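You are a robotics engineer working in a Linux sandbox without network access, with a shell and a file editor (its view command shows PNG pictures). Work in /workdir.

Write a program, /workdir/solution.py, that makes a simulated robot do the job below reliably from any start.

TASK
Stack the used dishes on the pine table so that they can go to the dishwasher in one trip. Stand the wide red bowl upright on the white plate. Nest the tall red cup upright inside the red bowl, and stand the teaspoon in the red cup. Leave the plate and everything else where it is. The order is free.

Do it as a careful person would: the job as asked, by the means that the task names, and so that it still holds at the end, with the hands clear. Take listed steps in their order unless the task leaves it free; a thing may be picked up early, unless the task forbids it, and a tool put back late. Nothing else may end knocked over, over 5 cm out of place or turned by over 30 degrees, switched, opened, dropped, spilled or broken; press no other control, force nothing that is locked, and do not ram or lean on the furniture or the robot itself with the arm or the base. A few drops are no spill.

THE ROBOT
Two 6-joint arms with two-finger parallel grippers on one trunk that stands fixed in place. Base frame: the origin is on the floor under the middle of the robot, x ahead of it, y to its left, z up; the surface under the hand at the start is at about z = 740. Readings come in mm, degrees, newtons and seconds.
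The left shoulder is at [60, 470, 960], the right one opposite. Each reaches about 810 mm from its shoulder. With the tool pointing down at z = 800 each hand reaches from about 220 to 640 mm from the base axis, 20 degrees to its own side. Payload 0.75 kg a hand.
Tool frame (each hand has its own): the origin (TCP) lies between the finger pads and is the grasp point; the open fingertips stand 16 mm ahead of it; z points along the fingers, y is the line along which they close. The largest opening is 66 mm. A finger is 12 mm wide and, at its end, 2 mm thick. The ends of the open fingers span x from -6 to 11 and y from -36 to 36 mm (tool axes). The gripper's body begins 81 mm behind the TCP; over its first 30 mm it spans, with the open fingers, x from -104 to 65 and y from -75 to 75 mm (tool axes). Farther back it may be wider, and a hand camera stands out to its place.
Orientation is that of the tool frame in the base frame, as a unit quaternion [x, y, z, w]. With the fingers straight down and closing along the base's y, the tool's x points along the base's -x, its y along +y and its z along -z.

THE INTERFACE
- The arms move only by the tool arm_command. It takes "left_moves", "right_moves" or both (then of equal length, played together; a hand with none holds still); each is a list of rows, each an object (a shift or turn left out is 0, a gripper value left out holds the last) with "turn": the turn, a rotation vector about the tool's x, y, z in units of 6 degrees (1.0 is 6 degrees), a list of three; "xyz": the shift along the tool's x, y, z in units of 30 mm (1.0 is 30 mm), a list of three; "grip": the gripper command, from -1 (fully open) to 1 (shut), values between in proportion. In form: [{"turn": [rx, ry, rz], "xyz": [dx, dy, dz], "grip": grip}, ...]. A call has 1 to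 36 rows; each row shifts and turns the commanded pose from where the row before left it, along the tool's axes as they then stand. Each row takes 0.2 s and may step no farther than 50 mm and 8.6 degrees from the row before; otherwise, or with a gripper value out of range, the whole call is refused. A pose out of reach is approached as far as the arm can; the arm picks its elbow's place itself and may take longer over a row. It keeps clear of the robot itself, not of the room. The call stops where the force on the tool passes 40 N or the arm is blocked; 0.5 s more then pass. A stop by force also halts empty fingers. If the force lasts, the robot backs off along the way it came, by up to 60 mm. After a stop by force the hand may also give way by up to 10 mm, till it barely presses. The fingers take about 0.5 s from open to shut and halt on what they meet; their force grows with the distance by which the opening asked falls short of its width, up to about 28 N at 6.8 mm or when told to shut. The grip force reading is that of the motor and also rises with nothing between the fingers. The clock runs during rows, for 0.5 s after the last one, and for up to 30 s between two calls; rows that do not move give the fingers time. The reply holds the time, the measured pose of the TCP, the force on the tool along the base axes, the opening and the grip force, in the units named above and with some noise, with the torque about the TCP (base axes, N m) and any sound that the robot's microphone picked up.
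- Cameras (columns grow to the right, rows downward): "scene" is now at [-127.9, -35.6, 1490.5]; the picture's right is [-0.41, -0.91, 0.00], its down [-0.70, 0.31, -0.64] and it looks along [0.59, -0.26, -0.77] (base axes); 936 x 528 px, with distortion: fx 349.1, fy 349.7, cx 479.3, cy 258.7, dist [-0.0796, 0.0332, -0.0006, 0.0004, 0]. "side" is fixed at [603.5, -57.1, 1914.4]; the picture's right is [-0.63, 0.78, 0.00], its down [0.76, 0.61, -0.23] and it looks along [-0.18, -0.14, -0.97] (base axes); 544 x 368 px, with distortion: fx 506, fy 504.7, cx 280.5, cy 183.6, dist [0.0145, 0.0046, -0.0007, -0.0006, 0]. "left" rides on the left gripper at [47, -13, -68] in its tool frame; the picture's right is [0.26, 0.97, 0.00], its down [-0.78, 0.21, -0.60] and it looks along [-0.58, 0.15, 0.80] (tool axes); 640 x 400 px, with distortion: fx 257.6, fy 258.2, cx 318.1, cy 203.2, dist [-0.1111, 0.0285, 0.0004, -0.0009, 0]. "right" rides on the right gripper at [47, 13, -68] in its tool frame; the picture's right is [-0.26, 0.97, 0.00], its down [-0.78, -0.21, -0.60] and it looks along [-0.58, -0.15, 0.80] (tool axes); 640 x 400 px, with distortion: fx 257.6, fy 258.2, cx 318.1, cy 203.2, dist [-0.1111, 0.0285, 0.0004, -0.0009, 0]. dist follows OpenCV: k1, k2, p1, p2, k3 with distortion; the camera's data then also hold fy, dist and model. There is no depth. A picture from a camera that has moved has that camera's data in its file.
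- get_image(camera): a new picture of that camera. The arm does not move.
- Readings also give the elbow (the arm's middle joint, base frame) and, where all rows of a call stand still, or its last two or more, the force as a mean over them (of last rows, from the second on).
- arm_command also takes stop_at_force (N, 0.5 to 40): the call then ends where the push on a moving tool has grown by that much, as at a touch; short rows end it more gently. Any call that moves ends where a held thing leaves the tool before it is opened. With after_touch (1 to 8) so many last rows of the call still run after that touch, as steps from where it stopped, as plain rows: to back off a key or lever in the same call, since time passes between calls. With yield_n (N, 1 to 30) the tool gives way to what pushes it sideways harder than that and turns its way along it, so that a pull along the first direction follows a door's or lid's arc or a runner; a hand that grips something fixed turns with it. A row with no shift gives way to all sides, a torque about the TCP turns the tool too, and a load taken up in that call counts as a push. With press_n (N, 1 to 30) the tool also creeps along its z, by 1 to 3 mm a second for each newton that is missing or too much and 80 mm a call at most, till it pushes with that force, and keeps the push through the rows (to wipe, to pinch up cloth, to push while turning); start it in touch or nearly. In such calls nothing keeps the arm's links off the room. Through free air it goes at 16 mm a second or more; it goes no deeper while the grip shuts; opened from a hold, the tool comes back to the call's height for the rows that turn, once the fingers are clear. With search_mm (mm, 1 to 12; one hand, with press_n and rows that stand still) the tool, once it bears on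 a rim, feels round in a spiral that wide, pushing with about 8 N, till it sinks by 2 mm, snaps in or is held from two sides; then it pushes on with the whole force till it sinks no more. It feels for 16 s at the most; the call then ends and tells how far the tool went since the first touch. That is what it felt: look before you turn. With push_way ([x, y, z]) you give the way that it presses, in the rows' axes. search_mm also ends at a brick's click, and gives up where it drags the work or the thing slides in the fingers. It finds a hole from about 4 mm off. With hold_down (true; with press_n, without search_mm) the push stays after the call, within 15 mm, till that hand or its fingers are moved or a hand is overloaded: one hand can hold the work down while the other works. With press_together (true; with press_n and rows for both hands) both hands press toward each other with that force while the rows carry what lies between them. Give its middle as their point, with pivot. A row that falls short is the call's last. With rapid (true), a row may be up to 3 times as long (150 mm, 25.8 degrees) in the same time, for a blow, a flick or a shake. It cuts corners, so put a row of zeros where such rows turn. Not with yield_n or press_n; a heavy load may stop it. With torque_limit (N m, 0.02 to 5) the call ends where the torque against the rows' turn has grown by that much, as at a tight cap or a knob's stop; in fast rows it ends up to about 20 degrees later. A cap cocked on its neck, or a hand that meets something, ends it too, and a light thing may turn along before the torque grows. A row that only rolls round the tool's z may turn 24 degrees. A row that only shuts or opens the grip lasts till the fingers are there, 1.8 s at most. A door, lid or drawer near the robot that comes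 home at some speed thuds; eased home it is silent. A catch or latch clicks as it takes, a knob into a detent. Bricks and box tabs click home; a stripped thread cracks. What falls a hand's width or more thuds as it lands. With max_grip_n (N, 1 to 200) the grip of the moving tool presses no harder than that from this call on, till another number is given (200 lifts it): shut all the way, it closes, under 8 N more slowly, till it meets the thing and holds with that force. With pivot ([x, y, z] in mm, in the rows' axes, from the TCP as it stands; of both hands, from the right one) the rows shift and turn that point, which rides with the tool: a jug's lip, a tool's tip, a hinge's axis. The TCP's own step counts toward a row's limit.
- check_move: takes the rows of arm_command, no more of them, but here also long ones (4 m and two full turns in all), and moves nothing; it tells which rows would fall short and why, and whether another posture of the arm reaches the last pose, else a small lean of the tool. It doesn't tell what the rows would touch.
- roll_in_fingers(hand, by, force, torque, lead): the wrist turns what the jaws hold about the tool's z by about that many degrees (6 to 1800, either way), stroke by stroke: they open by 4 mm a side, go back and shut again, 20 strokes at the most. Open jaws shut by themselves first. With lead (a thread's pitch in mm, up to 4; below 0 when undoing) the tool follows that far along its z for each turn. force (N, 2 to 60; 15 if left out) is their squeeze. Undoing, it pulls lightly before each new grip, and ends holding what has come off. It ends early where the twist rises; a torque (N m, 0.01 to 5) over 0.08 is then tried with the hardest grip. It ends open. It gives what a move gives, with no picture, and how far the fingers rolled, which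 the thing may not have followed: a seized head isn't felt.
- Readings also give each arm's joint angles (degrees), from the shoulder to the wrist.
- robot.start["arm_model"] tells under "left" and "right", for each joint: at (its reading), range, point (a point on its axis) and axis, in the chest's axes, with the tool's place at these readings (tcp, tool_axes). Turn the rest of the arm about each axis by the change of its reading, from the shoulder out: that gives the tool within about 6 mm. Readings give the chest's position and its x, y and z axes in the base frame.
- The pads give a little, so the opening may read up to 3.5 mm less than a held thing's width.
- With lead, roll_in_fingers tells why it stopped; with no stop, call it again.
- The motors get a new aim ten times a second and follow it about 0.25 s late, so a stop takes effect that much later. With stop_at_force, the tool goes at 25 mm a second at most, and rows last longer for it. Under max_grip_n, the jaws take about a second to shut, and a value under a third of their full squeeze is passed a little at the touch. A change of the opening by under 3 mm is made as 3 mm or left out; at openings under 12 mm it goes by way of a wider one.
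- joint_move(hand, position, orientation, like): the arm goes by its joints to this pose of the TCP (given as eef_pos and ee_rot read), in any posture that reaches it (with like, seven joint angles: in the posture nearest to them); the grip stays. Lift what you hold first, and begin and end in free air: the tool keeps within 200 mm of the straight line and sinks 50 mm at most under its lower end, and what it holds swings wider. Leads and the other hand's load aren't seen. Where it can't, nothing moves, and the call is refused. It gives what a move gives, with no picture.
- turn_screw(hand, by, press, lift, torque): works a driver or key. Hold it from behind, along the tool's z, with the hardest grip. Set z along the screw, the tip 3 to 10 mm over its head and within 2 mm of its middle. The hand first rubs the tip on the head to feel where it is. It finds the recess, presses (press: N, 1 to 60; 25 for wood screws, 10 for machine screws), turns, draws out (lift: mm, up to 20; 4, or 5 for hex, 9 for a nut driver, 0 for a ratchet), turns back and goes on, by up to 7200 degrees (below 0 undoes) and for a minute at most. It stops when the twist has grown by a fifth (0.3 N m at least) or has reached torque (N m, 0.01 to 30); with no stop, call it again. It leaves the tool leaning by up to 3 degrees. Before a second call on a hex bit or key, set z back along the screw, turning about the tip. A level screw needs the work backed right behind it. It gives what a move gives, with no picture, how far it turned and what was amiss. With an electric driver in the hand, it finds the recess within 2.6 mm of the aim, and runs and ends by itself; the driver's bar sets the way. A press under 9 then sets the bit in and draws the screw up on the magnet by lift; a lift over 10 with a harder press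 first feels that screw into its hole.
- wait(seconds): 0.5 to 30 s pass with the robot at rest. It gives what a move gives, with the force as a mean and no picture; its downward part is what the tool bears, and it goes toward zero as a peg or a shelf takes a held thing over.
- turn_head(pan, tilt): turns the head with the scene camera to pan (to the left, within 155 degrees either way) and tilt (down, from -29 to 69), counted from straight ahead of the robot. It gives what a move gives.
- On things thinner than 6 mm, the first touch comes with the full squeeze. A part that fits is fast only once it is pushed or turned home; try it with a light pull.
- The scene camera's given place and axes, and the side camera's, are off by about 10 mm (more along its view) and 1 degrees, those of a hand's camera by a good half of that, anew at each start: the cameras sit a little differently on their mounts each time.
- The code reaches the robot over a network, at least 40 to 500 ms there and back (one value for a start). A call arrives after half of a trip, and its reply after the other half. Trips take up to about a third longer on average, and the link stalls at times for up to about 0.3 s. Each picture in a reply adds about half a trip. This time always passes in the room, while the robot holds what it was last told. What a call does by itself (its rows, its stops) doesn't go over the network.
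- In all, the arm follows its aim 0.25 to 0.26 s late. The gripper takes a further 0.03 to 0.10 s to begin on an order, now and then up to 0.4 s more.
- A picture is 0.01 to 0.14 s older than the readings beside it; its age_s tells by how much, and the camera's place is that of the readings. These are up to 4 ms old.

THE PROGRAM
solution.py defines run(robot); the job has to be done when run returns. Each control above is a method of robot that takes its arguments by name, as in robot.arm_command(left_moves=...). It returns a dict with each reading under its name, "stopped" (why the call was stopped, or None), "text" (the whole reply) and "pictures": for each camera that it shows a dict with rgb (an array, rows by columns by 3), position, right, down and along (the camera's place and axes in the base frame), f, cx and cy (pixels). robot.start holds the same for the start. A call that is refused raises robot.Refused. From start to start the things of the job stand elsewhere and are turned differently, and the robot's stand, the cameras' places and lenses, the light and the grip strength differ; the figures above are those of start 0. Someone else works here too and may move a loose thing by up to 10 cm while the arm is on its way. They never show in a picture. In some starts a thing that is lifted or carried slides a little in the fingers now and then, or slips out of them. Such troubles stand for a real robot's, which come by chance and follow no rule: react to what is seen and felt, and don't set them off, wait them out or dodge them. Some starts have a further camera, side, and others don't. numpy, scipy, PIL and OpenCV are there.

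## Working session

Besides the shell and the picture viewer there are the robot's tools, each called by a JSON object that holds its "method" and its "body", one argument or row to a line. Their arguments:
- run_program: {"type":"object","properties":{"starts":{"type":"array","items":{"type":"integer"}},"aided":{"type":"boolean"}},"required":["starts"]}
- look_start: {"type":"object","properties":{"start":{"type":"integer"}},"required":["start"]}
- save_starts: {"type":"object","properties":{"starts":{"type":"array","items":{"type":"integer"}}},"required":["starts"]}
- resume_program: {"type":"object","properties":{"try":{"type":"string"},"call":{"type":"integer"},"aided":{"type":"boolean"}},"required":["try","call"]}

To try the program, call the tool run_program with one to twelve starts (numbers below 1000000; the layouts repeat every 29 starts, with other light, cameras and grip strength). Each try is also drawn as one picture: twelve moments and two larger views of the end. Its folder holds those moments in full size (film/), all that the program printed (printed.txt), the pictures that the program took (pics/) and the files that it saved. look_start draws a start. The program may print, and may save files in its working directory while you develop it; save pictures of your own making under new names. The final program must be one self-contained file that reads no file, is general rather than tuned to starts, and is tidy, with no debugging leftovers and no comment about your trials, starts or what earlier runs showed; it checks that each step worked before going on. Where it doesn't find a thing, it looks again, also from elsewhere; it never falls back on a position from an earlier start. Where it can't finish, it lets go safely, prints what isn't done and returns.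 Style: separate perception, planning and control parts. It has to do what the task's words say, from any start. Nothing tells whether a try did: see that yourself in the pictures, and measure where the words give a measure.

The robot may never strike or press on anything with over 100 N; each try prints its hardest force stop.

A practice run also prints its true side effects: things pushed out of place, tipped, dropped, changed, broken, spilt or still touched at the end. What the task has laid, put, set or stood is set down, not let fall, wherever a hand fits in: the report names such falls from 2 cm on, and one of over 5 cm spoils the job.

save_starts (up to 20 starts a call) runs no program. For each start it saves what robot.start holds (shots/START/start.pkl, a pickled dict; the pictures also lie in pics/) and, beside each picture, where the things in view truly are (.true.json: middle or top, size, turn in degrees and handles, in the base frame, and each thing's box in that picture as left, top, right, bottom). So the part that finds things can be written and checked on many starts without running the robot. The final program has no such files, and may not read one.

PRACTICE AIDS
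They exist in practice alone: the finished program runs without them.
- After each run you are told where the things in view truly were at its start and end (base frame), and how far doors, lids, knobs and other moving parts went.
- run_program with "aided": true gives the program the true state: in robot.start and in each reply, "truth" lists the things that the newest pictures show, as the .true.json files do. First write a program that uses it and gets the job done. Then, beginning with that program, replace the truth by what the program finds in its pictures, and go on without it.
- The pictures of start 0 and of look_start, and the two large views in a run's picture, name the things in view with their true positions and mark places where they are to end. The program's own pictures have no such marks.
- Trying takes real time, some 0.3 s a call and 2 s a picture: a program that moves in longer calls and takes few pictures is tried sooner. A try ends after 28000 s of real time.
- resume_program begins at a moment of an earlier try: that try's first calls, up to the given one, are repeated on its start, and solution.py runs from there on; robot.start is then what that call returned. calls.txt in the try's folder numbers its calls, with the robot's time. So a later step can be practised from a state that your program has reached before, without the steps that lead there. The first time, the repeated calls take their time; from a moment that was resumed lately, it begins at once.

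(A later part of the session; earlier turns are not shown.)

{"method": "run_program", "body": {
  "starts": [114,115,117,118,119,120,121,122,123,124,125,126],
  "aided": true
}}

```text
start 114: the program ran to its end; ended at 208 s after 173 calls; force stops 0; side effects: none; picture: runs/032_start114/film.png
truly, at the start (base frame, mm): red bowl middle [593.0, -115.0, 785.0], turned -1.0 degrees; side plate middle [309.0, -184.0, 750.0], turned -90.0 degrees; red cup middle [442.0, -392.0, 813.0], turned 66.0 degrees; teaspoon middle [353.0, 57.0, 747.0], turned 59.0 degrees; sponge middle [655.0, 260.0, 756.0]
truly, at the end (base frame, mm): red bowl middle [310.0, -184.0, 791.0], turned 42.0 degrees; side plate middle [309.0, -184.0, 750.0], turned -90.0 degrees; red cup middle [310.0, -184.0, 840.0], turned 67.0 degrees; teaspoon middle [309.0, -181.0, 840.0], turned -22.0 degrees
Done: the bowl is on the plate, the cup in the bowl and the spoon in the cup.

start 115: the program ran to its end; ended at 259 s after 177 calls; force stops 0; side effects: none; picture: runs/032_start115/film.png
truly, at the start (base frame, mm): red bowl middle [617.0, 172.0, 785.0], turned -137.0 degrees; side plate middle [312.0, 38.0, 750.0], turned 88.0 degrees; red cup middle [541.0, -93.0, 813.0], turned -37.0 degrees; teaspoon middle [272.0, 359.0, 747.0], turned -88.0 degrees
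truly, at the end (base frame, mm): red bowl middle [314.0, 32.0, 791.0], turned 179.0 degrees; side plate middle [312.0, 38.0, 750.0], turned 88.0 degrees; red cup middle [315.0, 29.0, 840.0], turned -36.0 degrees; teaspoon middle [319.0, 17.0, 838.0], turned 87.0 degrees
Done: the bowl is on the plate, the cup in the bowl and the spoon in the cup.

start 117: the program ran to its end; ended at 240 s after 184 calls; force stops 0; side effects: none; picture: runs/032_start117/film.png
truly, at the start (base frame, mm): red bowl middle [632.0, 217.0, 785.0], turned -43.0 degrees; side plate middle [328.0, 75.0, 750.0], turned 107.0 degrees; red cup middle [478.0, -157.0, 813.0], turned -155.0 degrees; teaspoon middle [297.0, 295.0, 747.0], turned 36.0 degrees
truly, at the end (base frame, mm): red bowl middle [327.0, 67.0, 791.0], turned -86.0 degrees; side plate middle [328.0, 75.0, 750.0], turned 107.0 degrees; red cup middle [326.0, 66.0, 840.0], turned -159.0 degrees; teaspoon middle [339.0, 59.0, 839.0], turned 133.0 degrees
Done: the bowl is on the plate, the cup in the bowl and the spoon in the cup.

start 118: the program ran to its end; ended at 232 s after 192 calls; force stops 0; side effects: none; picture: runs/032_start118/film.png
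truly, at the start (base frame, mm): red bowl middle [587.0, -100.0, 785.0], turned -85.0 degrees; side plate middle [320.0, -115.0, 750.0], turned -180.0 degrees; red cup middle [499.0, -239.0, 813.0], turned 36.0 degrees; teaspoon middle [277.0, 72.0, 747.0], turned 88.0 degrees
truly, at the end (base frame, mm): red bowl middle [322.0, -113.0, 791.0], turned -108.0 degrees; side plate middle [320.0, -115.0, 750.0], turned -180.0 degrees; red cup middle [322.0, -113.0, 839.0], turned 41.0 degrees; teaspoon middle [330.0, -126.0, 839.0], turned 127.0 degrees
Trying again: the bowl has moved
Done: the bowl is on the plate, the cup in the bowl and the spoon in the cup.

start 119: the program ran to its end; ended at 527 s after 374 calls; force stops 0; side effects: none; picture: runs/032_start119/film.png
truly, at the start (base frame, mm): red bowl middle [587.0, 52.0, 785.0], turned 122.0 degrees; side plate middle [287.0, 4.0, 750.0], turned -162.0 degrees; red cup middle [497.0, -200.0, 813.0], turned 109.0 degrees; teaspoon middle [319.0, 227.0, 747.0], turned -10.0 degrees
truly, at the end (base frame, mm): red bowl middle [284.0, -7.0, 791.0], turned 79.0 degrees; side plate middle [287.0, 4.0, 750.0], turned -162.0 degrees; red cup middle [285.0, -8.0, 839.0], turned 158.0 degrees; teaspoon middle [478.0, 123.0, 747.0], turned 20.0 degrees
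Trying again: the spoon has moved
Trying again: the right hand has missed the handle
Trying again: the spoon has shifted in the fingers
Trying again: the left hand has no good grip
Trying again: the left arm stopped: stopped in row 14 (left hand): the held thing left the tool; the commanded pose is now the measured one
Trying again: the left hand has no good grip
Trying again: the left hand has lost its load
Not done: nesting the cup upright in the bowl; standing the spoon in the cup.

start 120: the program ran to its end; ended at 213 s after 179 calls; force stops 0; side effects: none; picture: runs/032_start120/film.png
truly, at the start (base frame, mm): red bowl middle [489.0, 107.0, 785.0], turned 139.0 degrees; side plate middle [331.0, -159.0, 750.0], turned 99.0 degrees; red cup middle [629.0, -206.0, 813.0], turned 81.0 degrees; teaspoon middle [325.0, 164.0, 747.0], turned 133.0 degrees
truly, at the end (base frame, mm): red bowl middle [332.0, -163.0, 791.0], turned 141.0 degrees; side plate middle [331.0, -159.0, 750.0], turned 99.0 degrees; red cup middle [333.0, -163.0, 840.0], turned 85.0 degrees; teaspoon middle [342.0, -171.0, 838.0], turned 142.0 degrees
Done: the bowl is on the plate, the cup in the bowl and the spoon in the cup.

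start 121: the program ran to its end; ended at 204 s after 169 calls; force stops 0; side effects: none; picture: runs/032_start121/film.png
truly, at the start (base frame, mm): red bowl middle [531.0, -80.0, 785.0], turned 25.0 degrees; side plate middle [317.0, -145.0, 750.0], turned -86.0 degrees; red cup middle [481.0, -330.0, 813.0], turned -36.0 degrees; teaspoon middle [484.0, 187.0, 747.0], turned 12.0 degrees
truly, at the end (base frame, mm): red bowl middle [318.0, -146.0, 791.0], turned 39.0 degrees; side plate middle [317.0, -145.0, 750.0], turned -86.0 degrees; red cup middle [319.0, -146.0, 840.0], turned -39.0 degrees; teaspoon middle [330.0, -152.0, 838.0], turned 146.0 degrees
Done: the bowl is on the plate, the cup in the bowl and the spoon in the cup.

start 122: the program ran to its end; ended at 329 s after 235 calls; force stops 0; side effects: none; picture: runs/032_start122/film.png
truly, at the start (base frame, mm): red bowl middle [540.0, 51.0, 785.0], turned -143.0 degrees; side plate middle [288.0, -202.0, 750.0], turned 105.0 degrees; red cup middle [485.0, -192.0, 813.0], turned -59.0 degrees; teaspoon middle [276.0, 181.0, 747.0], turned -159.0 degrees
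truly, at the end (base frame, mm): red bowl middle [292.0, -209.0, 791.0], turned -149.0 degrees; side plate middle [288.0, -202.0, 750.0], turned 105.0 degrees; red cup middle [285.0, -207.0, 839.0], turned -62.0 degrees; teaspoon middle [267.0, -207.0, 837.0], turned -22.0 degrees
Trying again: the bowl has moved
Trying again: the spoon has shifted in the fingers
Done: the bowl is on the plate, the cup in the bowl and the spoon in the cup.

start 123: the program ran to its end; ended at 219 s after 165 calls; force stops 0; side effects: none; picture: runs/032_start123/film.png
truly, at the start (base frame, mm): red bowl middle [589.0, -18.0, 785.0], turned -56.0 degrees; side plate middle [330.0, -145.0, 750.0], turned 85.0 degrees; red cup middle [524.0, -364.0, 813.0], turned -60.0 degrees; teaspoon middle [320.0, 210.0, 747.0], turned -62.0 degrees
truly, at the end (base frame, mm): red bowl middle [331.0, -144.0, 791.0], turned -13.0 degrees; side plate middle [330.0, -145.0, 750.0], turned 85.0 degrees; red cup middle [331.0, -142.0, 840.0], turned -67.0 degrees; teaspoon middle [320.0, -143.0, 839.0], turned -24.0 degrees
Done: the bowl is on the plate, the cup in the bowl and the spoon in the cup.

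start 124: the program ran to its end; ended at 221 s after 176 calls; force stops 0; side effects: none; picture: runs/032_start124/film.png
truly, at the start (base frame, mm): red bowl middle [613.0, 156.0, 785.0], turned -160.0 degrees; side plate middle [361.0, -16.0, 750.0], turned -95.0 degrees; red cup middle [592.0, -277.0, 813.0], turned 63.0 degrees; teaspoon middle [349.0, 278.0, 747.0], turned 18.0 degrees
truly, at the end (base frame, mm): red bowl middle [361.0, -19.0, 791.0], turned -144.0 degrees; side plate middle [361.0, -16.0, 750.0], turned -95.0 degrees; red cup middle [359.0, -21.0, 840.0], turned 59.0 degrees; teaspoon middle [355.0, -31.0, 838.0], turned 52.0 degrees
Done: the bowl is on the plate, the cup in the bowl and the spoon in the cup.

start 125: the program ran to its end; ended at 247 s after 206 calls; force stops 0; side effects: none; picture: runs/032_start125/film.png
truly, at the start (base frame, mm): red bowl middle [572.0, -128.0, 785.0], turned 157.0 degrees; side plate middle [323.0, -171.0, 750.0], turned -37.0 degrees; red cup middle [341.0, -381.0, 813.0], turned -107.0 degrees; teaspoon middle [310.0, 73.0, 747.0], turned -143.0 degrees
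truly, at the end (base frame, mm): red bowl middle [325.0, -168.0, 791.0], turned -147.0 degrees; side plate middle [323.0, -171.0, 750.0], turned -37.0 degrees; red cup middle [325.0, -168.0, 840.0], turned -110.0 degrees; teaspoon middle [331.0, -179.0, 839.0], turned 133.0 degrees
Trying again: the left arm stopped: stopped in row 5 (left hand): the held thing left the tool; the commanded pose is now the measured one
Done: the bowl is on the plate, the cup in the bowl and the spoon in the cup.

start 126: the program ran to its end; ended at 216 s after 179 calls; force stops 0; side effects: none; picture: runs/032_start126/film.png
truly, at the start (base frame, mm): red bowl middle [586.0, -80.0, 785.0], turned -161.0 degrees; side plate middle [292.0, -60.0, 750.0], turned 121.0 degrees; red cup middle [476.0, -337.0, 813.0], turned -40.0 degrees; teaspoon middle [376.0, 142.0, 747.0], turned -9.0 degrees
truly, at the end (base frame, mm): red bowl middle [295.0, -58.0, 791.0], turned -103.0 degrees; side plate middle [292.0, -60.0, 750.0], turned 121.0 degrees; red cup middle [296.0, -59.0, 839.0], turned -44.0 degrees; teaspoon middle [309.0, -70.0, 839.0], turned 147.0 degrees
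Done: the bowl is on the plate, the cup in the bowl and the spoon in the cup.
```

```bash
cd /workdir; sed -n '/locate_spoon/,$p' runs/032_start119/out.txt | grep -v "pace10\|other_views\|survey" | cut -c1-215 | head -150
```

```text
[ 130.9] locate_spoon
[ 130.9]    spoon ['s45', 'l46', 'r47'] 1.03 [315.6 228.8 747. ] yaw -9 z 742 err[-3.4  1.8  0. ] T(-10.0, 0, [740.0, 754.0])
[ 130.9] move_spoon
[ 130.9] take_spoon
[ 137.2]       l pace36 at [314.6 230.  807.4] off [1.5 0.9 5.4] 0.2deg F [2.8, -2.4, 6.5] w 65.8
[ 137.2]    spoon ['l48'] 0.66 [315.3 228.8 747. ] yaw -10 z 742 err[-3.7  3.8  0. ] T(-10.0, 17, [736.0, 759.0])
[ 137.2]    spoon ['l48'] 0.35 [292.6 232.5 747. ] yaw 174 z 742 err[-26.4   7.5   0. ] T(-10.0, 17, [736.0, 759.0])
[ 138.5]    left grip 40 -> 39.9 0.1 [314.7 229.7 805.4] F [2.7, -0.6, 5.7]
[ 140.8]    spoon ['l49'] 0.00 [312.3 225.8 747. ] yaw -13 z 742 err[20.3 89.8  0. ] T(-6.0, 13, [737.0, 758.0])
[ 140.8] TROUBLE the spoon has moved
[ 140.8] PRINT Trying again: the spoon has moved
[ 140.8] withdraw
[ 144.4]       l pace36 at [ 315.   434.7 1082.9] off [-0.8  0.  -6.9] 1.2deg F [1.2, -2.1, -7.0] w 39.9
[ 145.5]    left grip 66.0 -> 65.8 0.0 [ 314.4  435.2 1084.4] F [3.8, -0.8, -5.5]
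[ 145.5]    fit ['s50', 'l51', 'r52'] L  | plate [283.5   6.6 740. ] t0.0 96/100 err[-3.5  2.6  0. ] T0 | bowl [283.3   2.  747.3] t0.5 206/257 err[-5.3  3.1  0.8] T0 | cup [284.1   2.5 766.8] t0.3 283/294 err[-4.8 
[ 145.5] locate_spoon
[ 145.5]    spoon ['s50', 'l51', 'r52'] 0.86 [287.5 138.  747. ] yaw -4 z 742 err[-4.5  2.   0. ] T(-6.0, 13, [737.0, 758.0])
[ 145.5] move_spoon
[ 145.5] take_spoon
[ 152.1]       l pace36 at [287.4 140.1 809.8] off [ 1.2 -0.9  5.3] 0.5deg F [3.2, -2.0, 5.9] w 65.8
[ 152.1]    spoon ['l53'] 0.67 [287.8 138.3 747. ] yaw -4 z 742 err[-4.2  2.3  0. ] T(-6.0, 13, [737.0, 758.0])
[ 152.1]    spoon ['l53'] 0.27 [259. 141. 747.] yaw 178 z 742 err[-33.   5.   0.] T(-6.0, 13, [737.0, 758.0])
[ 153.4]    left grip 40 -> 39.9 0.0 [287.2 140.6 807.2] F [2.9, -0.4, 5.5]
[ 155.6]    spoon ['l54'] 0.68 [288.  138.3 747. ] yaw -4 z 742 err[-4.   2.3  0. ] T(-6.0, 13, [737.0, 758.0])
[ 156.9]    left grip 26.0 -> 25.9 0.1 [285.8 142.8 772.2] F [-3.6, 2.5, 3.8]
[ 160.8]    touch [287.3 141.9 762.1] [-3.7, 6.4, 9.9] tips 742.6
[ 161.9]       l pace4 at [287.1 142.4 762. ] off [ 0.4  1.2 -3.7] 0.3deg F [-1.8, 1.3, -0.9] w 25.5
[ 162.9]    left grip 0 -> 5.2 27.9 [286.8 141.7 762.3] F [0.7, -2.0, -0.5]
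[ 164.6] hand_over
[ 164.6] carry_spoon
[ 170.0]       l pace20 at [300.2 210.1 928.3] off [-0.5  0.6  4.6] 0.9deg F [2.2, -0.5, 5.3] w 5.2
[ 171.1]    right grip 40.0 -> 39.5 0.1 [ 315.2 -426.5 1097.2] F [-0.3, 1.3, -2.8]
[ 175.8]       r pace36 at [ 229.5  137.  1011. ] off [ 0.3 -3.8  7.9] 0.6deg F [-3.2, -21.1, -2.1] w 39.5
[ 175.8]    held ['s55', 'l56', 'r57'] 0.75 [290.2 202.6 922. ] yaw 41 z 867 err[-7.8  2.6  7. ] T(30.0, 51, [855.0, 975.0]) change [0.  4.6 7. ] hold [69.   1.2 15.6]
[ 186.4]    right grip 0 -> 0.0 20.5 [255.5 183.6 961.6] F [-5.3, -1.0, 14.3]
[ 187.3]    right grip 0 -> 0.0 20.7 [255.5 183.6 961.6] F [-6.1, -1.5, 15.5]
[ 187.3] TROUBLE the right hand has missed the handle
[ 187.3] PRINT Trying again: the right hand has missed the handle
[ 187.3] withdraw
[ 187.3] put_aside
[ 192.8]       r pace36 at [ 319.9 -427.5 1095.8] off [ 2.  -1.2  0.9] 0.6deg F [13.4, -0.1, 6.7] w 0.0
[ 192.8] lay_spoon
[ 192.8] carry_spoon
[ 196.3]       l pace20 at [448.1 205.9 805.7] off [-4.   2.8  1.3] 0.7deg F [-11.1, 7.0, 3.6] w 5.6
[ 200.0]    touch [452.3 202.8 762. ] [-3.3, 2.7, 10.5] tips 745.2
[ 201.1]       l pace4 at [452.3 202.8 762. ] off [ 0.3 -0.2  1.1] 0.3deg F [-2.1, 1.2, 4.9] w 5.6
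[ 202.5]    left grip 26.0 -> 25.5 0.0 [451.6 202.8 761.8] F [-5.4, 2.6, -0.2]
[ 210.6]       l pace36 at [ 317.5  435.2 1086. ] off [ 1.6  0.4 -4.2] 0.5deg F [11.3, 0.1, 5.5] w 25.5
[ 212.9]    left grip 66.0 -> 65.8 0.0 [ 315.8  435.6 1086.5] F [3.0, 0.1, 2.3]
[ 214.1]    right grip 66.0 -> 65.8 0.1 [ 316.6 -428.  1095. ] F [8.5, -0.8, 2.0]
[ 214.1]    fit ['s58', 'l59', 'r60'] L  | plate [283.6   6.5 740. ] t0.0 94/100 err[-3.4  2.5  0. ] T0 | bowl [283.5   1.8 746.9] t0.6 200/245 err[-5.1  3.1  0.4] T0 | cup [283.4   2.4 766.5] t0.7 281/289 err[-4.8 
[ 214.1] locate_spoon
[ 214.1]    spoon ['s58', 'l59', 'r60'] 0.81 [461.9 203.  747. ] yaw 22 z 742 err[-3.1  4.   0. ] T(22.0, 13, [737.0, 758.0])
[ 214.1] move_spoon
[ 214.1] take_spoon
[ 220.5]       l pace36 at [451.4 200.5 805.2] off [-2.3  2.3  1.2] 0.7deg F [-12.7, 9.5, 3.4] w 65.8
[ 220.5]    spoon ['l61'] 0.65 [458.7 201.5 747. ] yaw 23 z 742 err[-6.3  2.5  0. ] T(22.0, 13, [737.0, 758.0])
[ 220.5]    spoon ['l61'] 0.30 [459.2 203.3 747. ] yaw -147 z 742 err[-5.8  4.3  0. ] T(22.0, 13, [737.0, 758.0])
[ 221.8]    left grip 40 -> 39.5 0.2 [452.1 200.9 803.8] F [-13.6, 8.7, 3.4]
[ 224.1]    spoon ['l62'] 0.61 [457.2 201.  747. ] yaw 24 z 742 err[-7.8  2.   0. ] T(22.0, 13, [737.0, 758.0])
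[ 225.4]    left grip 26.0 -> 25.5 0.1 [450.  197.5 771. ] F [5.8, -3.0, 2.9]
[ 228.4]    touch [449.7 196.  760.9] [-2.3, 2.0, 10.3] tips 742.1
[ 229.5]       l pace4 at [449.3 196.7 761. ] off [ 0.3  0.6 -2. ] 0.3deg F [-8.4, 5.9, 3.8] w 25.9
[ 230.5]    left grip 0 -> 5.2 26.9 [448.9 196.7 761. ] F [6.4, -2.8, 4.1]
[ 232.2] hand_over
[ 232.2] carry_spoon
[ 236.2]       l pace20 at [295.9 207.5 919.9] off [ 0.5  0.9 -9.5] 1.2deg F [11.3, -5.9, -6.2] w 1.8
[ 237.2]    right grip 40.0 -> 39.5 0.1 [ 315.6 -427.6 1095.9] F [0.9, 1.7, -3.2]
[ 241.5]       r pace36 at [268.5 113.  999.5] off [-0.7 -5.   9.5] 0.2deg F [-8.1, -18.0, -2.9] w 39.5
[ 241.5]    held ['s63', 'l64', 'r65'] 0.50 [294.7 207.4 904.1] yaw 59 z 856 err[-5.3  2.4  2.1] T(47.0, 88, [844.0, 960.0]) change [-0.  -3.9 -1.1] hold [62.   0.3 14.7]
[ 241.5] TROUBLE the spoon has shifted in the fingers
[ 241.5] PRINT Trying again: the spoon has shifted in the fingers
[ 241.5] withdraw
[ 241.5] put_aside
[ 246.8]       r pace36 at [ 319.8 -426.2 1096.8] off [1.9 0.  1.9] 1.3deg F [13.2, -0.8, 5.1] w 39.5
[ 246.8] lay_spoon
[ 246.8] carry_spoon
[ 252.0]       l pace20 at [282.9 193.6 807. ] off [ 2.4 -0.5  2.6] 0.6deg F [3.8, -1.6, 4.3] w 1.8
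[ 256.5]    touch [279.8 194.5 762.9] [-1.5, 2.6, 7.1] tips 745.2
[ 257.5]       l pace4 at [279.5 194.7 762.9] off [-1.1  0.6 -3.2] 0.4deg F [-0.9, 1.4, -0.2] w 1.8
[ 258.6]    left grip 26.0 -> 25.9 0.2 [279.7 194.9 762.9] F [0.2, 0.1, 0.6]
[ 264.8]       l pace36 at [ 316.3  434.5 1082.2] off [ 0.4 -0.4 -8.3] 1.3deg F [1.1, -1.5, -7.8] w 25.9
[ 266.6]    left grip 66.0 -> 65.8 0.2 [ 314.7  435.4 1085.5] F [4.2, 1.1, -2.2]
[ 267.7]    right grip 66.0 -> 65.8 0.1 [ 316.  -427.8 1096.8] F [1.4, 0.9, -3.2]
[ 267.7]    fit ['s66', 'l67', 'r68'] L  | plate [283.5   6.7 740. ] t0.0 88/93 err[-3.5  2.7  0. ] T0 | bowl [283.7   2.4 747.3] t0.2 202/251 err[-5.1  3.4  0.8] T0 | cup [283.9   2.7 766.4] t0.5 279/294 err[-4.7  
[ 267.7] locate_spoon
[ 267.7]    spoon ['s66', 'l67', 'r68'] 1.06 [292.8 196.  747. ] yaw 7 z 742 err[-4.2  2.   0. ] T(7.0, 5, [739.0, 755.0])
[ 267.7] move_spoon
[ 267.7] take_spoon
[ 274.0]       l pace36 at [293.8 201.1 810. ] off [2.3 0.6 5. ] 0.9deg F [3.3, -0.7, 4.1] w 65.8
[ 274.0]    spoon ['l69'] 0.66 [292.5 195.7 747. ] yaw 6 z 742 err[-4.5  1.7  0. ] T(7.0, 5, [739.0, 755.0])
[ 274.0]    spoon ['l69'] 0.27 [292.3 196.7 747. ] yaw -168 z 742 err[-4.7  2.7  0. ] T(7.0, 5, [739.0, 755.0])
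[ 275.3]    left grip 40 -> 39.9 0.0 [293.8 200.7 808.6] F [2.3, 0.5, 4.6]
[ 276.8]    spoon ['l70'] 0.63 [293.  195.5 747. ] yaw 7 z 742 err[-4.   1.5  0. ] T(7.0, 5, [739.0, 755.0])
[ 278.0]    left grip 26.0 -> 25.9 0.1 [291.3 200.4 776.4] F [0.2, 1.4, 4.9]
[ 281.1]    touch [291.1 200.9 763.2] [-4.1, 6.3, 14.0] tips 743.2
[ 282.1]       l pace4 at [291.1 200.9 763.2] off [-0.6  0.8  0.3] 0.1deg F [-1.5, 1.2, 3.8] w 25.9
[ 283.2]    left grip 0 -> 1.8 26.8 [290.9 200.4 763.5] F [-0.5, -0.6, 2.8]
[ 284.2]    left grip 25.9 -> 25.9 0.0 [290.9 200.4 763.5] F [-4.9, 2.9, 4.3]
[ 284.2] TROUBLE the left hand has no good grip
[ 284.2] PRINT Trying again: the left hand has no good grip
[ 284.2] withdraw
[ 288.0]       l pace36 at [ 316.8  434.4 1084.7] off [ 0.9 -0.6 -6. ] 1.3deg F [2.6, -1.6, -6.9] w 25.9
[ 290.3]    left grip 66.0 -> 65.8 0.1 [ 315.7  434.8 1086.5] F [-3.5, -1.5, -3.0]
[ 290.3]    fit ['s71', 'l72', 'r73'] L  | plate [283.6   6.7 740. ] t0.0 90/95 err[-3.4  2.7  0. ] T0 | bowl [283.6   2.2 747.4] t0.2 203/252 err[-5.2  3.3  0.9] T0 | cup [283.7   2.7 766.5] t0.5 289/298 err[-4.9  
[ 290.3] locate_spoon
[ 290.3]    spoon ['s71', 'l72', 'r73'] 0.93 [289.7 205.8 747. ] yaw 22 z 742 err[-4.3  2.8  0. ] T(20.0, 13, [737.0, 758.0])
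[ 290.3] move_spoon
[ 290.3] take_spoon
[ 296.4]       l pace36 at [283.5 202.9 806.6] off [2.  0.3 3.8] 0.7deg F [0.6, 0.6, 4.8] w 65.8
[ 296.4]    spoon ['l74'] 0.58 [288.2 205.  747. ] yaw 22 z 742 err[-5.8  2.   0. ] T(20.0, 13, [737.0, 758.0])
[ 296.4]    spoon ['l74'] 0.29 [294.2 210.  747. ] yaw -149 z 742 err[0.2 7.  0. ] T(20.0, 13, [737.0, 758.0])
[ 297.7]    left grip 40 -> 39.9 0.0 [282.1 203.5 804.6] F [3.1, -3.4, 4.0]
[ 299.9]    spoon ['l75'] 0.61 [287.2 204.  747. ] yaw 21 z 742 err[-6.8  1.   0. ] T(20.0, 13, [737.0, 758.0])
[ 301.2]    left grip 26.0 -> 25.9 0.1 [280.3 201.9 772.1] F [-0.3, 0.5, 4.1]
[ 304.3]    touch [276.8 202.  760.1] [-5.3, 7.4, 11.7] tips 742.2
[ 305.4]       l pace4 at [276.7 202.9 760.2] off [-2.2  2.1 -2.5] 0.4deg F [-2.3, 3.4, -0.8] w 26.2
[ 306.4]    left grip 0 -> 5.6 26.7 [276.5 202.2 760.5] F [-1.1, 1.6, -0.2]
[ 308.1] hand_over
[ 308.1] carry_spoon
[ 312.1] TROUBLE the left arm stopped: stopped in row 14 (left hand): the held thing left the tool; the commanded pose is now the measured one
[ 312.1] PRINT Trying again: the left arm stopped: stopped in row 14 (left hand): the held thing left the tool; the commanded pose is now the measured one
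[ 312.1] withdraw
[ 312.1] put_aside
[ 312.1] lay_spoon
[ 312.1] carry_spoon
[ 315.9]       l pace20 at [406.2 190.1 813.5] off [ 0.6 -2.3 10.7] 1.0deg F [-4.9, 2.0, 3.7] w 0.0
[ 320.4]    touch [405.7 191.8 760. ] [-4.9, 4.6, 10.6] tips 742.2
[ 321.5]       l pace4 at [405.4 191.9 760. ] off [-0.2 -0.5 -0.3] 0.3deg F [-4.4, 2.5, 4.6] w 0.0
[ 322.9]    left grip 26.0 -> 25.9 0.1 [406.2 192.2 760.2] F [-4.5, 3.0, -0.7]
[ 329.3]       l pace36 at [ 317.7  436.3 1090.9] off [ 1.8  1.2 -0. ] 0.9deg F [10.4, 0.3, 4.9] w 25.9
[ 332.0]    left grip 66.0 -> 66.1 0.0 [ 316.   436.2 1089.6] F [-2.9, 0.5, -3.4]
[ 332.0]    fit ['s76', 'l77', 'r78'] L  | plate [283.4   6.8 740. ] t0.0 85/91 err[-3.6  2.8  0. ] T0 | bowl [283.8   2.1 747.3] t0.3 187/250 err[-5.1  3.3  0.8] T0 | cup [283.3   2.9 766.9] t0.7 281/297 err[-5.   
[ 332.0] locate_spoon
[ 332.0]    spoon ['s76', 'l77', 'r78'] 0.45 [758.  251.3 747. ] yaw -52 z 742 err[492.  153.3 -12. ] T(-87.0, 7, [744.0, 774.0])
[ 332.0] spoon_stands
[ 337.7]       l pace36 at [261.5   4.2 992.3] off [-0.1  2.6 -1.5] 0.5deg F [-7.1, 20.8, -6.1] w 66.1
[ 337.7]    fit ['s79', 'l80'] L  | plate [283.    7.1 740.1] t0.0 76/96 err[-4.   3.1  0.1] T0 | bowl [286.2   1.3 746.9] t1.1 122/176 err[-3.5  2.9  0.4] T0 | cup [284.7   2.6 766.5] t0.7 173/185 err[-3.5  3.6  0.
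[ 342.0]       l pace36 at [ 317.6  435.4 1089.3] off [ 1.6  0.3 -1.7] 0.6deg F [9.8, 0.1, 4.0] w 66.1
[ 342.0]    within ['l80'] 0.0 off axis 9
[ 345.8]       r pace36 at [ 259.8   -0.  1004.2] off [-1.9 -4.3 10.5] 0.5deg F [-5.6, -24.1, -6.7] w 65.8
[ 345.8]    fit ['s81', 'r82'] L  | plate [283.5   6.8 740. ] t0.0 90/95 err[-3.5  2.8 -0. ] T0 | bowl [284.7   2.4 746.6] t0.4 137/174 err[-4.   3.5  0.1] T0 | cup [285.    2.2 767.1] t0.1 203/204 err[-4.2  3.1  1.
[ 350.0]       r pace36 at [ 320.4 -428.6 1095.9] off [ 2.6 -2.4  0.9] 0.8deg F [13.4, -0.8, 6.3] w 65.8
[ 350.0]    within ['r82'] 0.0 off axis 8
[ 354.3]       l pace36 at [ 217.6   24.3 1052.5] off [-0.4  3.4 -0.5] 0.5deg F [-1.9, 19.4, -7.6] w 66.1
[ 358.7]       l pace36 at [ 316.8  434.5 1088.5] off [ 0.8 -0.6 -2.4] 1.1deg F [10.2, 0.6, 7.5] w 66.1
[ 358.7]    spoon ['s76', 'l77', 'r78', 'l83'] 0.81 [266.3 112.8 747. ] yaw -89 z 742 err[  0.3  14.8 -12. ] T(-87.0, 7, [744.0, 774.0])
[ 358.7] move_spoon
[ 358.7] take_spoon
[ 367.1]       l pace36 at [272.6 123.7 809.8] off [ 1.7 -0.1  4.4] 0.4deg F [2.8, -1.9, 4.8] w 66.1
```

```bash
cd /workdir; sed -n '/\[ 358.7\] move_spoon/,$p' runs/032_start119/out.txt | grep -v "other_views\|survey" | cut -c1-330 | head -70
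```

```text
[ 358.7] move_spoon
[ 358.7] take_spoon
[ 367.1]       l pace36 at [272.6 123.7 809.8] off [ 1.7 -0.1  4.4] 0.4deg F [2.8, -1.9, 4.8] w 66.1
[ 367.1]    spoon ['l84'] 0.35 [254.5 116.1 747. ] yaw -82 z 742 err[-11.5  18.1 -12. ] T(-87.0, 7, [744.0, 774.0])
[ 367.1]    spoon ['l84'] 0.30 [256.3 110.3 747. ] yaw 99 z 742 err[ -9.7  12.3 -12. ] T(-87.0, 7, [744.0, 774.0])
[ 368.4]    left grip 40 -> 39.9 0.0 [271.6 124.2 808.2] F [1.8, -1.4, 4.8]
[ 369.9]       l pace10 at [260.7 127.3 778.2] off [ 2.8 -0.2  3.8] 0.3deg F [3.0, -1.5, 5.7] w 39.9
[ 370.7]       l pace10 at [258.  127.4 774.5] off [ 0.1 -0.2  0.1] 0.4deg F [3.5, -1.7, 4.7] w 39.9
[ 370.7]    spoon ['l85'] 0.38 [254.  119.1 747. ] yaw -81 z 742 err[-12.   21.1 -12. ] T(-87.0, 7, [744.0, 774.0])
[ 372.0]    left grip 26.0 -> 25.9 0.0 [257.3 127.  774.6] F [2.3, -2.1, 4.2]
[ 372.8]       l pace10 at [255.1 129.2 769.4] off [-2.1 -1.3  0.9] 0.6deg F [2.1, -2.8, 4.8] w 25.9
[ 375.1]    touch [255.6 130.4 763.1] [-0.4, 2.3, 11.6] tips 742.8
[ 376.1]       l pace4 at [255.3 130.5 763.2] off [-1.9 -0.1 -1. ] 0.5deg F [1.2, -1.4, 1.6] w 25.5
[ 377.1]    left grip 0 -> 0.0 26.7 [254.7 131.6 762.1] F [5.2, -4.6, -0.1]
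[ 378.0]    left grip 0 -> 0.0 26.2 [254.2 132.1 761.8] F [4.4, -3.6, 0.3]
[ 379.5]    left grip 25.5 -> 24.1 0.1 [252.1 131.6 763.1] F [-3.2, 2.2, 4.7]
[ 379.5] TROUBLE the left hand has no good grip
[ 379.5] PRINT Trying again: the left hand has no good grip
[ 379.5] withdraw
[ 385.9]       l pace36 at [ 315.5  434.6 1086.5] off [-0.4 -0.5 -4.5] 1.1deg F [1.3, -1.7, -7.8] w 24.8
[ 388.7]    left grip 66.0 -> 66.1 0.0 [ 314.7  434.9 1087.2] F [3.1, 0.1, 3.1]
[ 388.7]    fit ['s86', 'l87', 'r88'] L  | plate [283.2   6.8 740. ] t0.0 88/93 err[-3.8  2.8  0. ] T0 | bowl [283.1   2.3 747.4] t0.4 198/248 err[-5.6  3.4  0.9] T0 | cup [282.8   2.8 767.1] t0.8 276/291 err[-5.4  3.2  0.1] T0
[ 388.7] locate_spoon
[ 388.7]    spoon ['s86', 'l87', 'r88'] 0.45 [764.8 240.6 747. ] yaw -49 z 742 err[497.8 139.6 -12. ] T(-65.0, 9, [742.0, 775.0])
[ 388.7] spoon_stands
[ 394.4]       l pace36 at [261.    4.8 992.9] off [-0.2  3.3 -1. ] 0.6deg F [-6.9, 20.1, -5.3] w 66.1
[ 394.4]    fit ['s89', 'l90'] L  | plate [283.3   7.2 740.1] t0.0 79/101 err[-3.7  3.2  0.1] T0 | bowl [287.2   0.1 747.6] t2.2 124/158 err[-3.   2.4  1.1] T0 | cup [284.9   2.8 768.7] t0.4 179/184 err[-3.8  3.4  1.7] T0
[ 398.6]       l pace36 at [ 319.1  435.3 1088.4] off [ 2.8  0.1 -2.7] 0.9deg F [11.3, 0.1, 4.7] w 66.1
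[ 398.6]    within ['l90'] 0.0 off axis 9
[ 402.5]       r pace36 at [ 261.6  -11.9 1034.7] off [-1.7 -5.  11. ] 0.8deg F [-6.8, -21.7, -7.4] w 65.8
[ 402.5]    fit ['s91', 'r92'] L  | plate [283.5   7.1 740. ] t0.0 96/104 err[-3.5  3.1 -0. ] T0 | bowl [284.2   1.2 747.1] t1.3 175/212 err[-4.3  3.   0.6] T0 | cup [285.    2.6 767.9] t0.3 205/208 err[-4.1  3.3  0.9] T0
[ 407.0]       r pace36 at [ 319.6 -428.6 1095.8] off [ 2.1 -2.3  0.8] 1.1deg F [13.8, -0.1, 5.3] w 65.8
[ 407.0]    within ['r92'] 0.0 off axis 8
[ 411.1]       l pace36 at [ 218.6   23.4 1051.8] off [ 0.6  2.5 -1.2] 0.9deg F [-2.4, 20.1, -8.0] w 66.1
[ 415.4]       l pace36 at [ 317.6  435.7 1088.3] off [ 1.3  0.5 -2.8] 1.0deg F [11.3, 0.1, 5.7] w 66.1
[ 415.4]    spoon ['s86', 'l87', 'r88', 'l93'] 0.67 [259.  125.7 747. ] yaw -70 z 742 err[ -8.   24.7 -12. ] T(-65.0, 9, [742.0, 775.0])
[ 415.4] move_spoon
[ 415.4] take_spoon
[ 424.3]       l pace36 at [260.5 137.1 809.1] off [2.3 0.6 4.6] 0.7deg F [2.8, -1.4, 4.8] w 66.1
[ 424.3]    spoon ['l94'] 0.45 [252.7 116.4 747. ] yaw -63 z 742 err[-14.3  15.4 -12. ] T(-65.0, 9, [742.0, 775.0])
[ 424.3]    spoon ['l94'] 0.32 [262.7 101.7 747. ] yaw 123 z 742 err[ -4.3   0.7 -12. ] T(-65.0, 9, [742.0, 775.0])
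[ 425.6]    left grip 40 -> 39.9 0.0 [259.5 136.7 808.4] F [1.7, -2.2, 5.5]
[ 427.1]       l pace10 at [253.  127.2 777.3] off [2.5 0.2 3.7] 0.8deg F [3.5, -0.5, 6.2] w 39.9
[ 427.9]       l pace10 at [251.6 126.8 774.8] off [ 1.2 -0.3  1.3] 0.3deg F [2.7, -2.2, 5.6] w 39.9
[ 427.9]    spoon ['l95'] 0.44 [249.  123.2 747. ] yaw -61 z 742 err[-18.   22.2 -12. ] T(-65.0, 9, [742.0, 775.0])
[ 429.2]    left grip 26.0 -> 25.9 0.0 [250.5 126.  773.8] F [3.3, -0.5, 5.1]
[ 430.0]       l pace10 at [245.5 132.6 768.1] off [-0.9 -1.2  0.6] 0.2deg F [1.5, -2.6, 4.4] w 25.9
[ 432.2]    touch [245.2 133.4 762.5] [-0.9, 1.6, 10.4] tips 743.0
[ 433.3]       l pace4 at [245.2 133.4 762.5] off [-1.3 -0.4 -1.4] 0.6deg F [2.2, -3.3, 0.6] w 25.5
[ 434.3]    left grip 0 -> 3.8 27.3 [244.3 134.7 761.8] F [4.4, -4.5, 0.8]
[ 436.0]       l pace10 at [240.9 138.3 796.3] off [ -3.4   3.6 -10.5] 1.3deg F [4.9, -7.3, -8.7] w 3.5
[ 436.0] hand_over
[ 436.0] carry_spoon
[ 453.3]       l pace20 at [483.6  14.5 928.3] off [-0.4 -0.3  2.7] 0.4deg F [1.9, -0.7, 3.8] w 0.0
[ 454.2]    left grip 0 -> 0.0 25.5 [483.7  14.5 928.4] F [2.5, -1.0, 4.7]
[ 454.2]    held ['s96', 'l97', 'r98'] 0.39 [494.    9.3 914.6] yaw 48 z 869 err[-10.  -15.7  16.6] T(44.0, 66, [831.0, 964.0]) change [  0.  -14.1   5.1] hold [62.   3.9 15.6]
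[ 454.2] TROUBLE the left hand has lost its load
[ 454.2] PRINT Trying again: the left hand has lost its load
[ 454.2] withdraw
[ 454.2] put_aside
[ 454.2] lay_spoon
[ 454.2] carry_spoon
[ 460.6]       l pace20 at [441.  124.4 808.3] off [1.5 1.5 3.8] 0.6deg F [2.4, -1.5, 5.5] w 0.0
[ 462.0]       l pace10 at [441.  124.6 775.2] off [1.5 1.7 3.7] 0.3deg F [1.4, -0.3, 5.3] w 0.0
[ 462.8]       l pace10 at [439.1 123.4 771.5] off [-0.4  0.5  0. ] 0.1deg F [0.7, 0.4, 4.5] w 0.0
[ 465.1]    touch [439.7 122.5 757.4] [-3.1, 4.4, 11.7] tips 741.5
[ 466.1]       l pace4 at [439.5 122.6 757.3] off [-0.  -0.2 -2.1] 0.2deg F [3.9, -1.2, 5.3] w 0.0
[ 468.0]    left grip 26.0 -> 25.2 0.0 [438.8 117.5 761.2] F [1.6, -5.3, 2.0]
[ 469.0]       l pace10 at [438.3 117.7 761.8] off [ -0.5   0.2 -11.4] 0.3deg F [10.7, -8.0, -4.4] w 25.5
[ 469.9]       l pace10 at [433.8 120.  761.8] off [ -5.    2.6 -11.4] 1.5deg F [7.8, -6.9, -8.1] w 25.9
```

```bash
cd /workdir; for s in 122 125; do sed -n '/move_spoon/,$p' runs/032_start$s/out.txt | grep -v "pace10\|other_views\|survey\|fit \[" | cut -c1-200 | head -48; echo; done
```

```text
[ 174.0] move_spoon
[ 174.0] take_spoon
[ 181.5]       l pace36 at [289.  188.8 806.2] off [ 1.7 -0.   5.2] 0.4deg F [2.1, -2.5, 5.2] w 66.1
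[ 181.5]    spoon ['l56'] 0.72 [279.9 185.5 747. ] yaw -158 z 742 err[3.9 4.5 0. ] T(-159.0, 0, [740.0, 754.0])
[ 181.5]    spoon ['l56'] 0.29 [286.4 188.  747. ] yaw 14 z 742 err[10.4  7.   0. ] T(-159.0, 0, [740.0, 754.0])
[ 183.2]    left grip 40 -> 40.0 0.0 [288.5 188.7 803.9] F [2.0, 0.3, 5.6]
[ 185.7]    spoon ['l57'] 0.74 [280.6 186.  747. ] yaw -159 z 742 err[4.6 5.  0. ] T(-159.0, 0, [740.0, 754.0])
[ 187.3]    left grip 26.0 -> 26.0 0.0 [289.4 190.2 769.3] F [-0.4, 0.6, 5.5]
[ 190.6]    touch [290.2 190.2 757.2] [-3.8, 2.8, 16.3] tips 741.2
[ 191.8]       l pace4 at [290.  190.1 757.2] off [ 0.1  0.4 -3. ] 0.2deg F [1.1, -2.2, 4.2] w 26.0
[ 192.9]    left grip 0 -> 5.6 32.6 [289.4 191.2 757.3] F [4.8, -5.0, 7.6]
[ 194.7] hand_over
[ 194.7] carry_spoon
[ 203.8]       l pace20 at [405.5 -31.1 865.3] off [-4.5  3.1 -2.7] 0.9deg F [-12.4, 10.4, 3.8] w 5.3
[ 205.0]    right grip 40.0 -> 40.0 0.0 [ 327.3 -425.1 1095.8] F [0.1, -0.6, -5.1]
[ 208.2]       r pace36 at [ 408.9 -124.8  947. ] off [-1.  -3.   8.3] 1.0deg F [-10.3, -7.1, 0.6] w 40.0
[ 208.2]    held ['s58', 'l59', 'r60'] 0.47 [407.4 -36.6 857. ] yaw 93 z 792 err[ 4.4  7.4 13. ] T(90.0, 66, [776.0, 911.0]) change [-0.  20.5  1. ] hold [68.  1. 12.]
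[ 208.2] TROUBLE the spoon has shifted in the fingers
[ 208.2] PRINT Trying again: the spoon has shifted in the fingers
[ 208.2] withdraw
[ 208.2] put_aside
[ 213.0]       r pace36 at [ 330.  -423.9 1096.2] off [2.1 1.1 2. ] 0.7deg F [12.1, -0.2, 3.8] w 40.0
[ 213.0] lay_spoon
[ 213.0] carry_spoon
[ 219.3]       l pace20 at [404.4 157.9 803.8] off [1.1 0.5 3.4] 0.5deg F [2.5, -2.5, 5.8] w 5.3
[ 224.2]    touch [403.8 157.3 763.2] [-0.2, 0.2, 7.9] tips 747.8
[ 225.4]       l pace4 at [404.  157.1 764. ] off [ 0.8 -0.3 -1. ] 0.3deg F [2.0, -1.8, 1.6] w 5.6
[ 226.5]    left grip 26.0 -> 25.5 0.0 [403.2 158.1 763.2] F [5.1, -5.2, 0.0]
[ 234.9]       l pace36 at [ 320.8  434.3 1089.3] off [ 2.7 -0.3 -2.4] 0.5deg F [11.9, -0.2, 5.8] w 25.5
[ 237.8]    left grip 66.0 -> 65.5 0.1 [ 319.4  434.5 1090.5] F [-3.0, 0.9, -4.0]
[ 239.0]    right grip 66.0 -> 66.1 0.0 [ 327.5 -424.9 1096.1] F [1.7, 1.0, -3.0]
[ 239.0] locate_spoon
[ 239.0]    spoon ['s61', 'l62', 'r63'] 1.25 [420.7 166.  747. ] yaw 28 z 742 err[4.7 6.  0. ] T(28.0, 5, [739.0, 755.0])
[ 239.0] move_spoon
[ 239.0] take_spoon
[ 245.9]       l pace36 at [408.8 165.3 802.2] off [-3.5  3.7  0.2] 0.8deg F [-11.3, 9.7, 3.4] w 65.5
[ 245.9]    spoon ['l64'] 0.66 [416.4 164.2 747. ] yaw 28 z 742 err[0.4 4.2 0. ] T(28.0, 5, [739.0, 755.0])
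[ 245.9]    spoon ['l64'] 0.32 [421.2 166.  747. ] yaw -160 z 742 err[5.2 6.  0. ] T(28.0, 5, [739.0, 755.0])
[ 247.5]    left grip 40 -> 39.5 0.2 [410.6 165.  802.6] F [-10.5, 9.4, 3.8]
[ 250.0]    spoon ['l65'] 0.68 [417.2 164.5 747. ] yaw 28 z 742 err[1.2 4.5 0. ] T(28.0, 5, [739.0, 755.0])
[ 251.4]    left grip 26.0 -> 25.5 0.0 [407.4 160.5 769.9] F [-6.0, 5.5, 2.9]
[ 255.7]    touch [409.  158.4 758.8] [-9.1, 5.9, 10.9] tips 741.7
[ 256.9]       l pace4 at [408.8 158.6 758.8] off [-0.1 -1.4 -2.1] 0.4deg F [-7.2, 4.2, 3.2] w 25.8
[ 258.0]    left grip 0 -> 5.6 33.3 [409.5 159.2 758.7] F [0.3, -0.8, 3.6]
[ 259.8] hand_over
[ 259.8] carry_spoon
[ 264.2]       l pace20 at [373.1  85.5 870.7] off [-0.4 -0.5  2.5] 0.8deg F [3.3, -1.9, 4.5] w 5.6
[ 265.3]    right grip 40.0 -> 40.0 0.0 [ 326.9 -425.3 1098.1] F [2.8, -2.4, 3.0]

[ 118.7] move_spoon
[ 118.7] take_spoon
[ 124.7]       l pace36 at [308.9  80.7 812.1] off [ 1.4  2.1 11.1] 0.9deg F [-8.1, 12.4, 3.4] w 66.0
[ 124.7]    spoon ['l48'] 0.53 [307.4  75.1 747. ] yaw -142 z 742 err[-2.6  2.1  0. ] T(-143.0, 0, [740.0, 754.0])
[ 124.7]    spoon ['l48'] 0.36 [328.9  92.4 747. ] yaw 41 z 742 err[18.9 19.4  0. ] T(-143.0, 0, [740.0, 754.0])
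[ 125.9]    left grip 40 -> 40.0 0.1 [309.1  79.5 811. ] F [-6.6, 10.6, 3.6]
[ 128.0]    spoon ['l49'] 0.48 [305.9  74.1 747. ] yaw -143 z 742 err[-4.1  1.1  0. ] T(-143.0, 0, [740.0, 754.0])
[ 129.1]    left grip 26.0 -> 25.9 0.0 [310.3  75.5 771.7] F [-7.3, 12.7, 4.4]
[ 132.8]    touch [307.7  74.6 757.5] [-6.4, 12.0, 11.0] tips 741.5
[ 133.8]       l pace4 at [307.5  74.9 757.5] off [-0.  -0.4 -2.4] 0.2deg F [-5.0, 9.6, 4.6] w 26.4
[ 134.7]    left grip 0 -> 5.2 33.0 [307.5  74.9 757.5] F [-1.1, 2.8, 4.6]
[ 136.3] hand_over
[ 136.3] carry_spoon
[ 138.4] TROUBLE the left arm stopped: stopped in row 5 (left hand): the held thing left the tool; the commanded pose is now the measured one
[ 138.4] PRINT Trying again: the left arm stopped: stopped in row 5 (left hand): the held thing left the tool; the commanded pose is now the measured one
[ 138.4] withdraw
[ 138.4] put_aside
[ 138.4] lay_spoon
[ 138.4] carry_spoon
[ 140.5]       l pace20 at [373.4 117.6 814.4] off [ 2.4 -4.1 13.4] 1.7deg F [1.8, -2.7, 5.8] w 0.0
[ 145.2]    touch [371.9 121.  757.5] [-1.1, 0.9, 10.6] tips 741.5
[ 146.1]       l pace4 at [371.9 121.  758.3] off [ 0.9 -0.7  2.1] 0.5deg F [-1.0, 0.8, 4.9] w 0.0
[ 147.2]    left grip 26.0 -> 25.9 0.1 [371.4 121.5 758.3] F [-6.0, 4.5, 2.9]
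[ 153.8]       l pace36 at [ 315.9  434.5 1092.1] off [ 2.3 -0.1  1.2] 0.8deg F [11.5, 0.4, 5.2] w 25.9
[ 155.5]    left grip 66.0 -> 66.0 0.0 [ 313.7  434.9 1089.7] F [9.1, 1.9, 6.0]
[ 155.5] locate_spoon
[ 155.5]    spoon ['s50', 'l51', 'r52'] 0.98 [320.7 104.1 747. ] yaw -127 z 742 err[-3.3  5.1  0. ] T(-128.0, 0, [740.0, 754.0])
[ 155.5] move_spoon
[ 155.5] take_spoon
[ 161.3]       l pace36 at [318.6 109.8 801.7] off [-3.3  4.2  0.7] 0.7deg F [-7.5, 11.7, 3.5] w 66.0
[ 161.3]    spoon ['l53'] 0.55 [320.2  99.3 747. ] yaw -128 z 742 err[-3.8  0.3  0. ] T(-128.0, 0, [740.0, 754.0])
[ 161.3]    spoon ['l53'] 0.42 [339.2 124.8 747. ] yaw 56 z 742 err[15.2 25.8  0. ] T(-128.0, 0, [740.0, 754.0])
[ 162.5]    left grip 40 -> 40.0 0.0 [319.  107.9 800.9] F [-5.1, 7.5, 4.1]
[ 164.7]    spoon ['l54'] 0.47 [320.2  98.8 747. ] yaw -128 z 742 err[-3.8 -0.2  0. ] T(-128.0, 0, [740.0, 754.0])
[ 165.8]    left grip 26.0 -> 25.9 0.1 [322.1 100.4 769.8] F [-4.0, 6.9, 4.6]
[ 168.7]    touch [321.3 100.7 757.6] [-6.8, 9.3, 11.0] tips 741.6
[ 169.7]       l pace4 at [321.1 101.  757.6] off [-0.4  0.6 -1.3] 0.4deg F [-5.6, 7.8, 2.9] w 25.3
[ 170.7]    left grip 0 -> 5.1 33.2 [321.3 100.3 758. ] F [-3.8, 5.2, 1.8]
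[ 172.2] hand_over
[ 172.2] carry_spoon
[ 183.8]       l pace20 at [372.2  91.5 860. ] off [-3.3  2.  -1.9] 0.8deg F [-11.9, 6.3, 3.4] w 5.1
[ 184.7]    right grip 40.0 -> 39.8 0.1 [ 322.6 -427.1 1087.2] F [2.2, -1.2, 4.2]
[ 188.8]       r pace36 at [302.2  24.8 930.2] off [ 1.7 -3.7 -6.1] 1.4deg F [-4.3, -14.7, 1.6] w 39.8
[ 188.8]    held ['s55', 'l56', 'r57'] 0.69 [371.4  85.1 854.4] yaw 56 z 806 err[-2.6  3.1  1.4] T(58.0, 50, [795.0, 911.0]) change [ 0.  -3.5 -2. ] hold [66.  1. 12.]
[ 196.1]    right grip 0 -> 1.5 33.4 [345.8  56.5 888.7] F [-5.9, -10.7, 4.0]
[ 197.0]    left grip 40.0 -> 40.0 0.1 [374.1  90.9 860.4] F [1.5, -0.9, 1.2]
[ 200.7]       l pace20 at [400.1 139.6 902.1] off [-1.8  1.3 -4.7] 0.5deg F [-1.4, -0.8, -7.6] w 40.0
[ 200.7]    held ['s58', 'l59', 'r60'] 0.81 [370.1  85.  857.1] yaw 58 z 809 err[-3.9  2.   4.1] T(59.0, 48, [795.0, 910.0]) change [-0.1 -1.   1.5] hold [24.4 -0.3  3.2]
```

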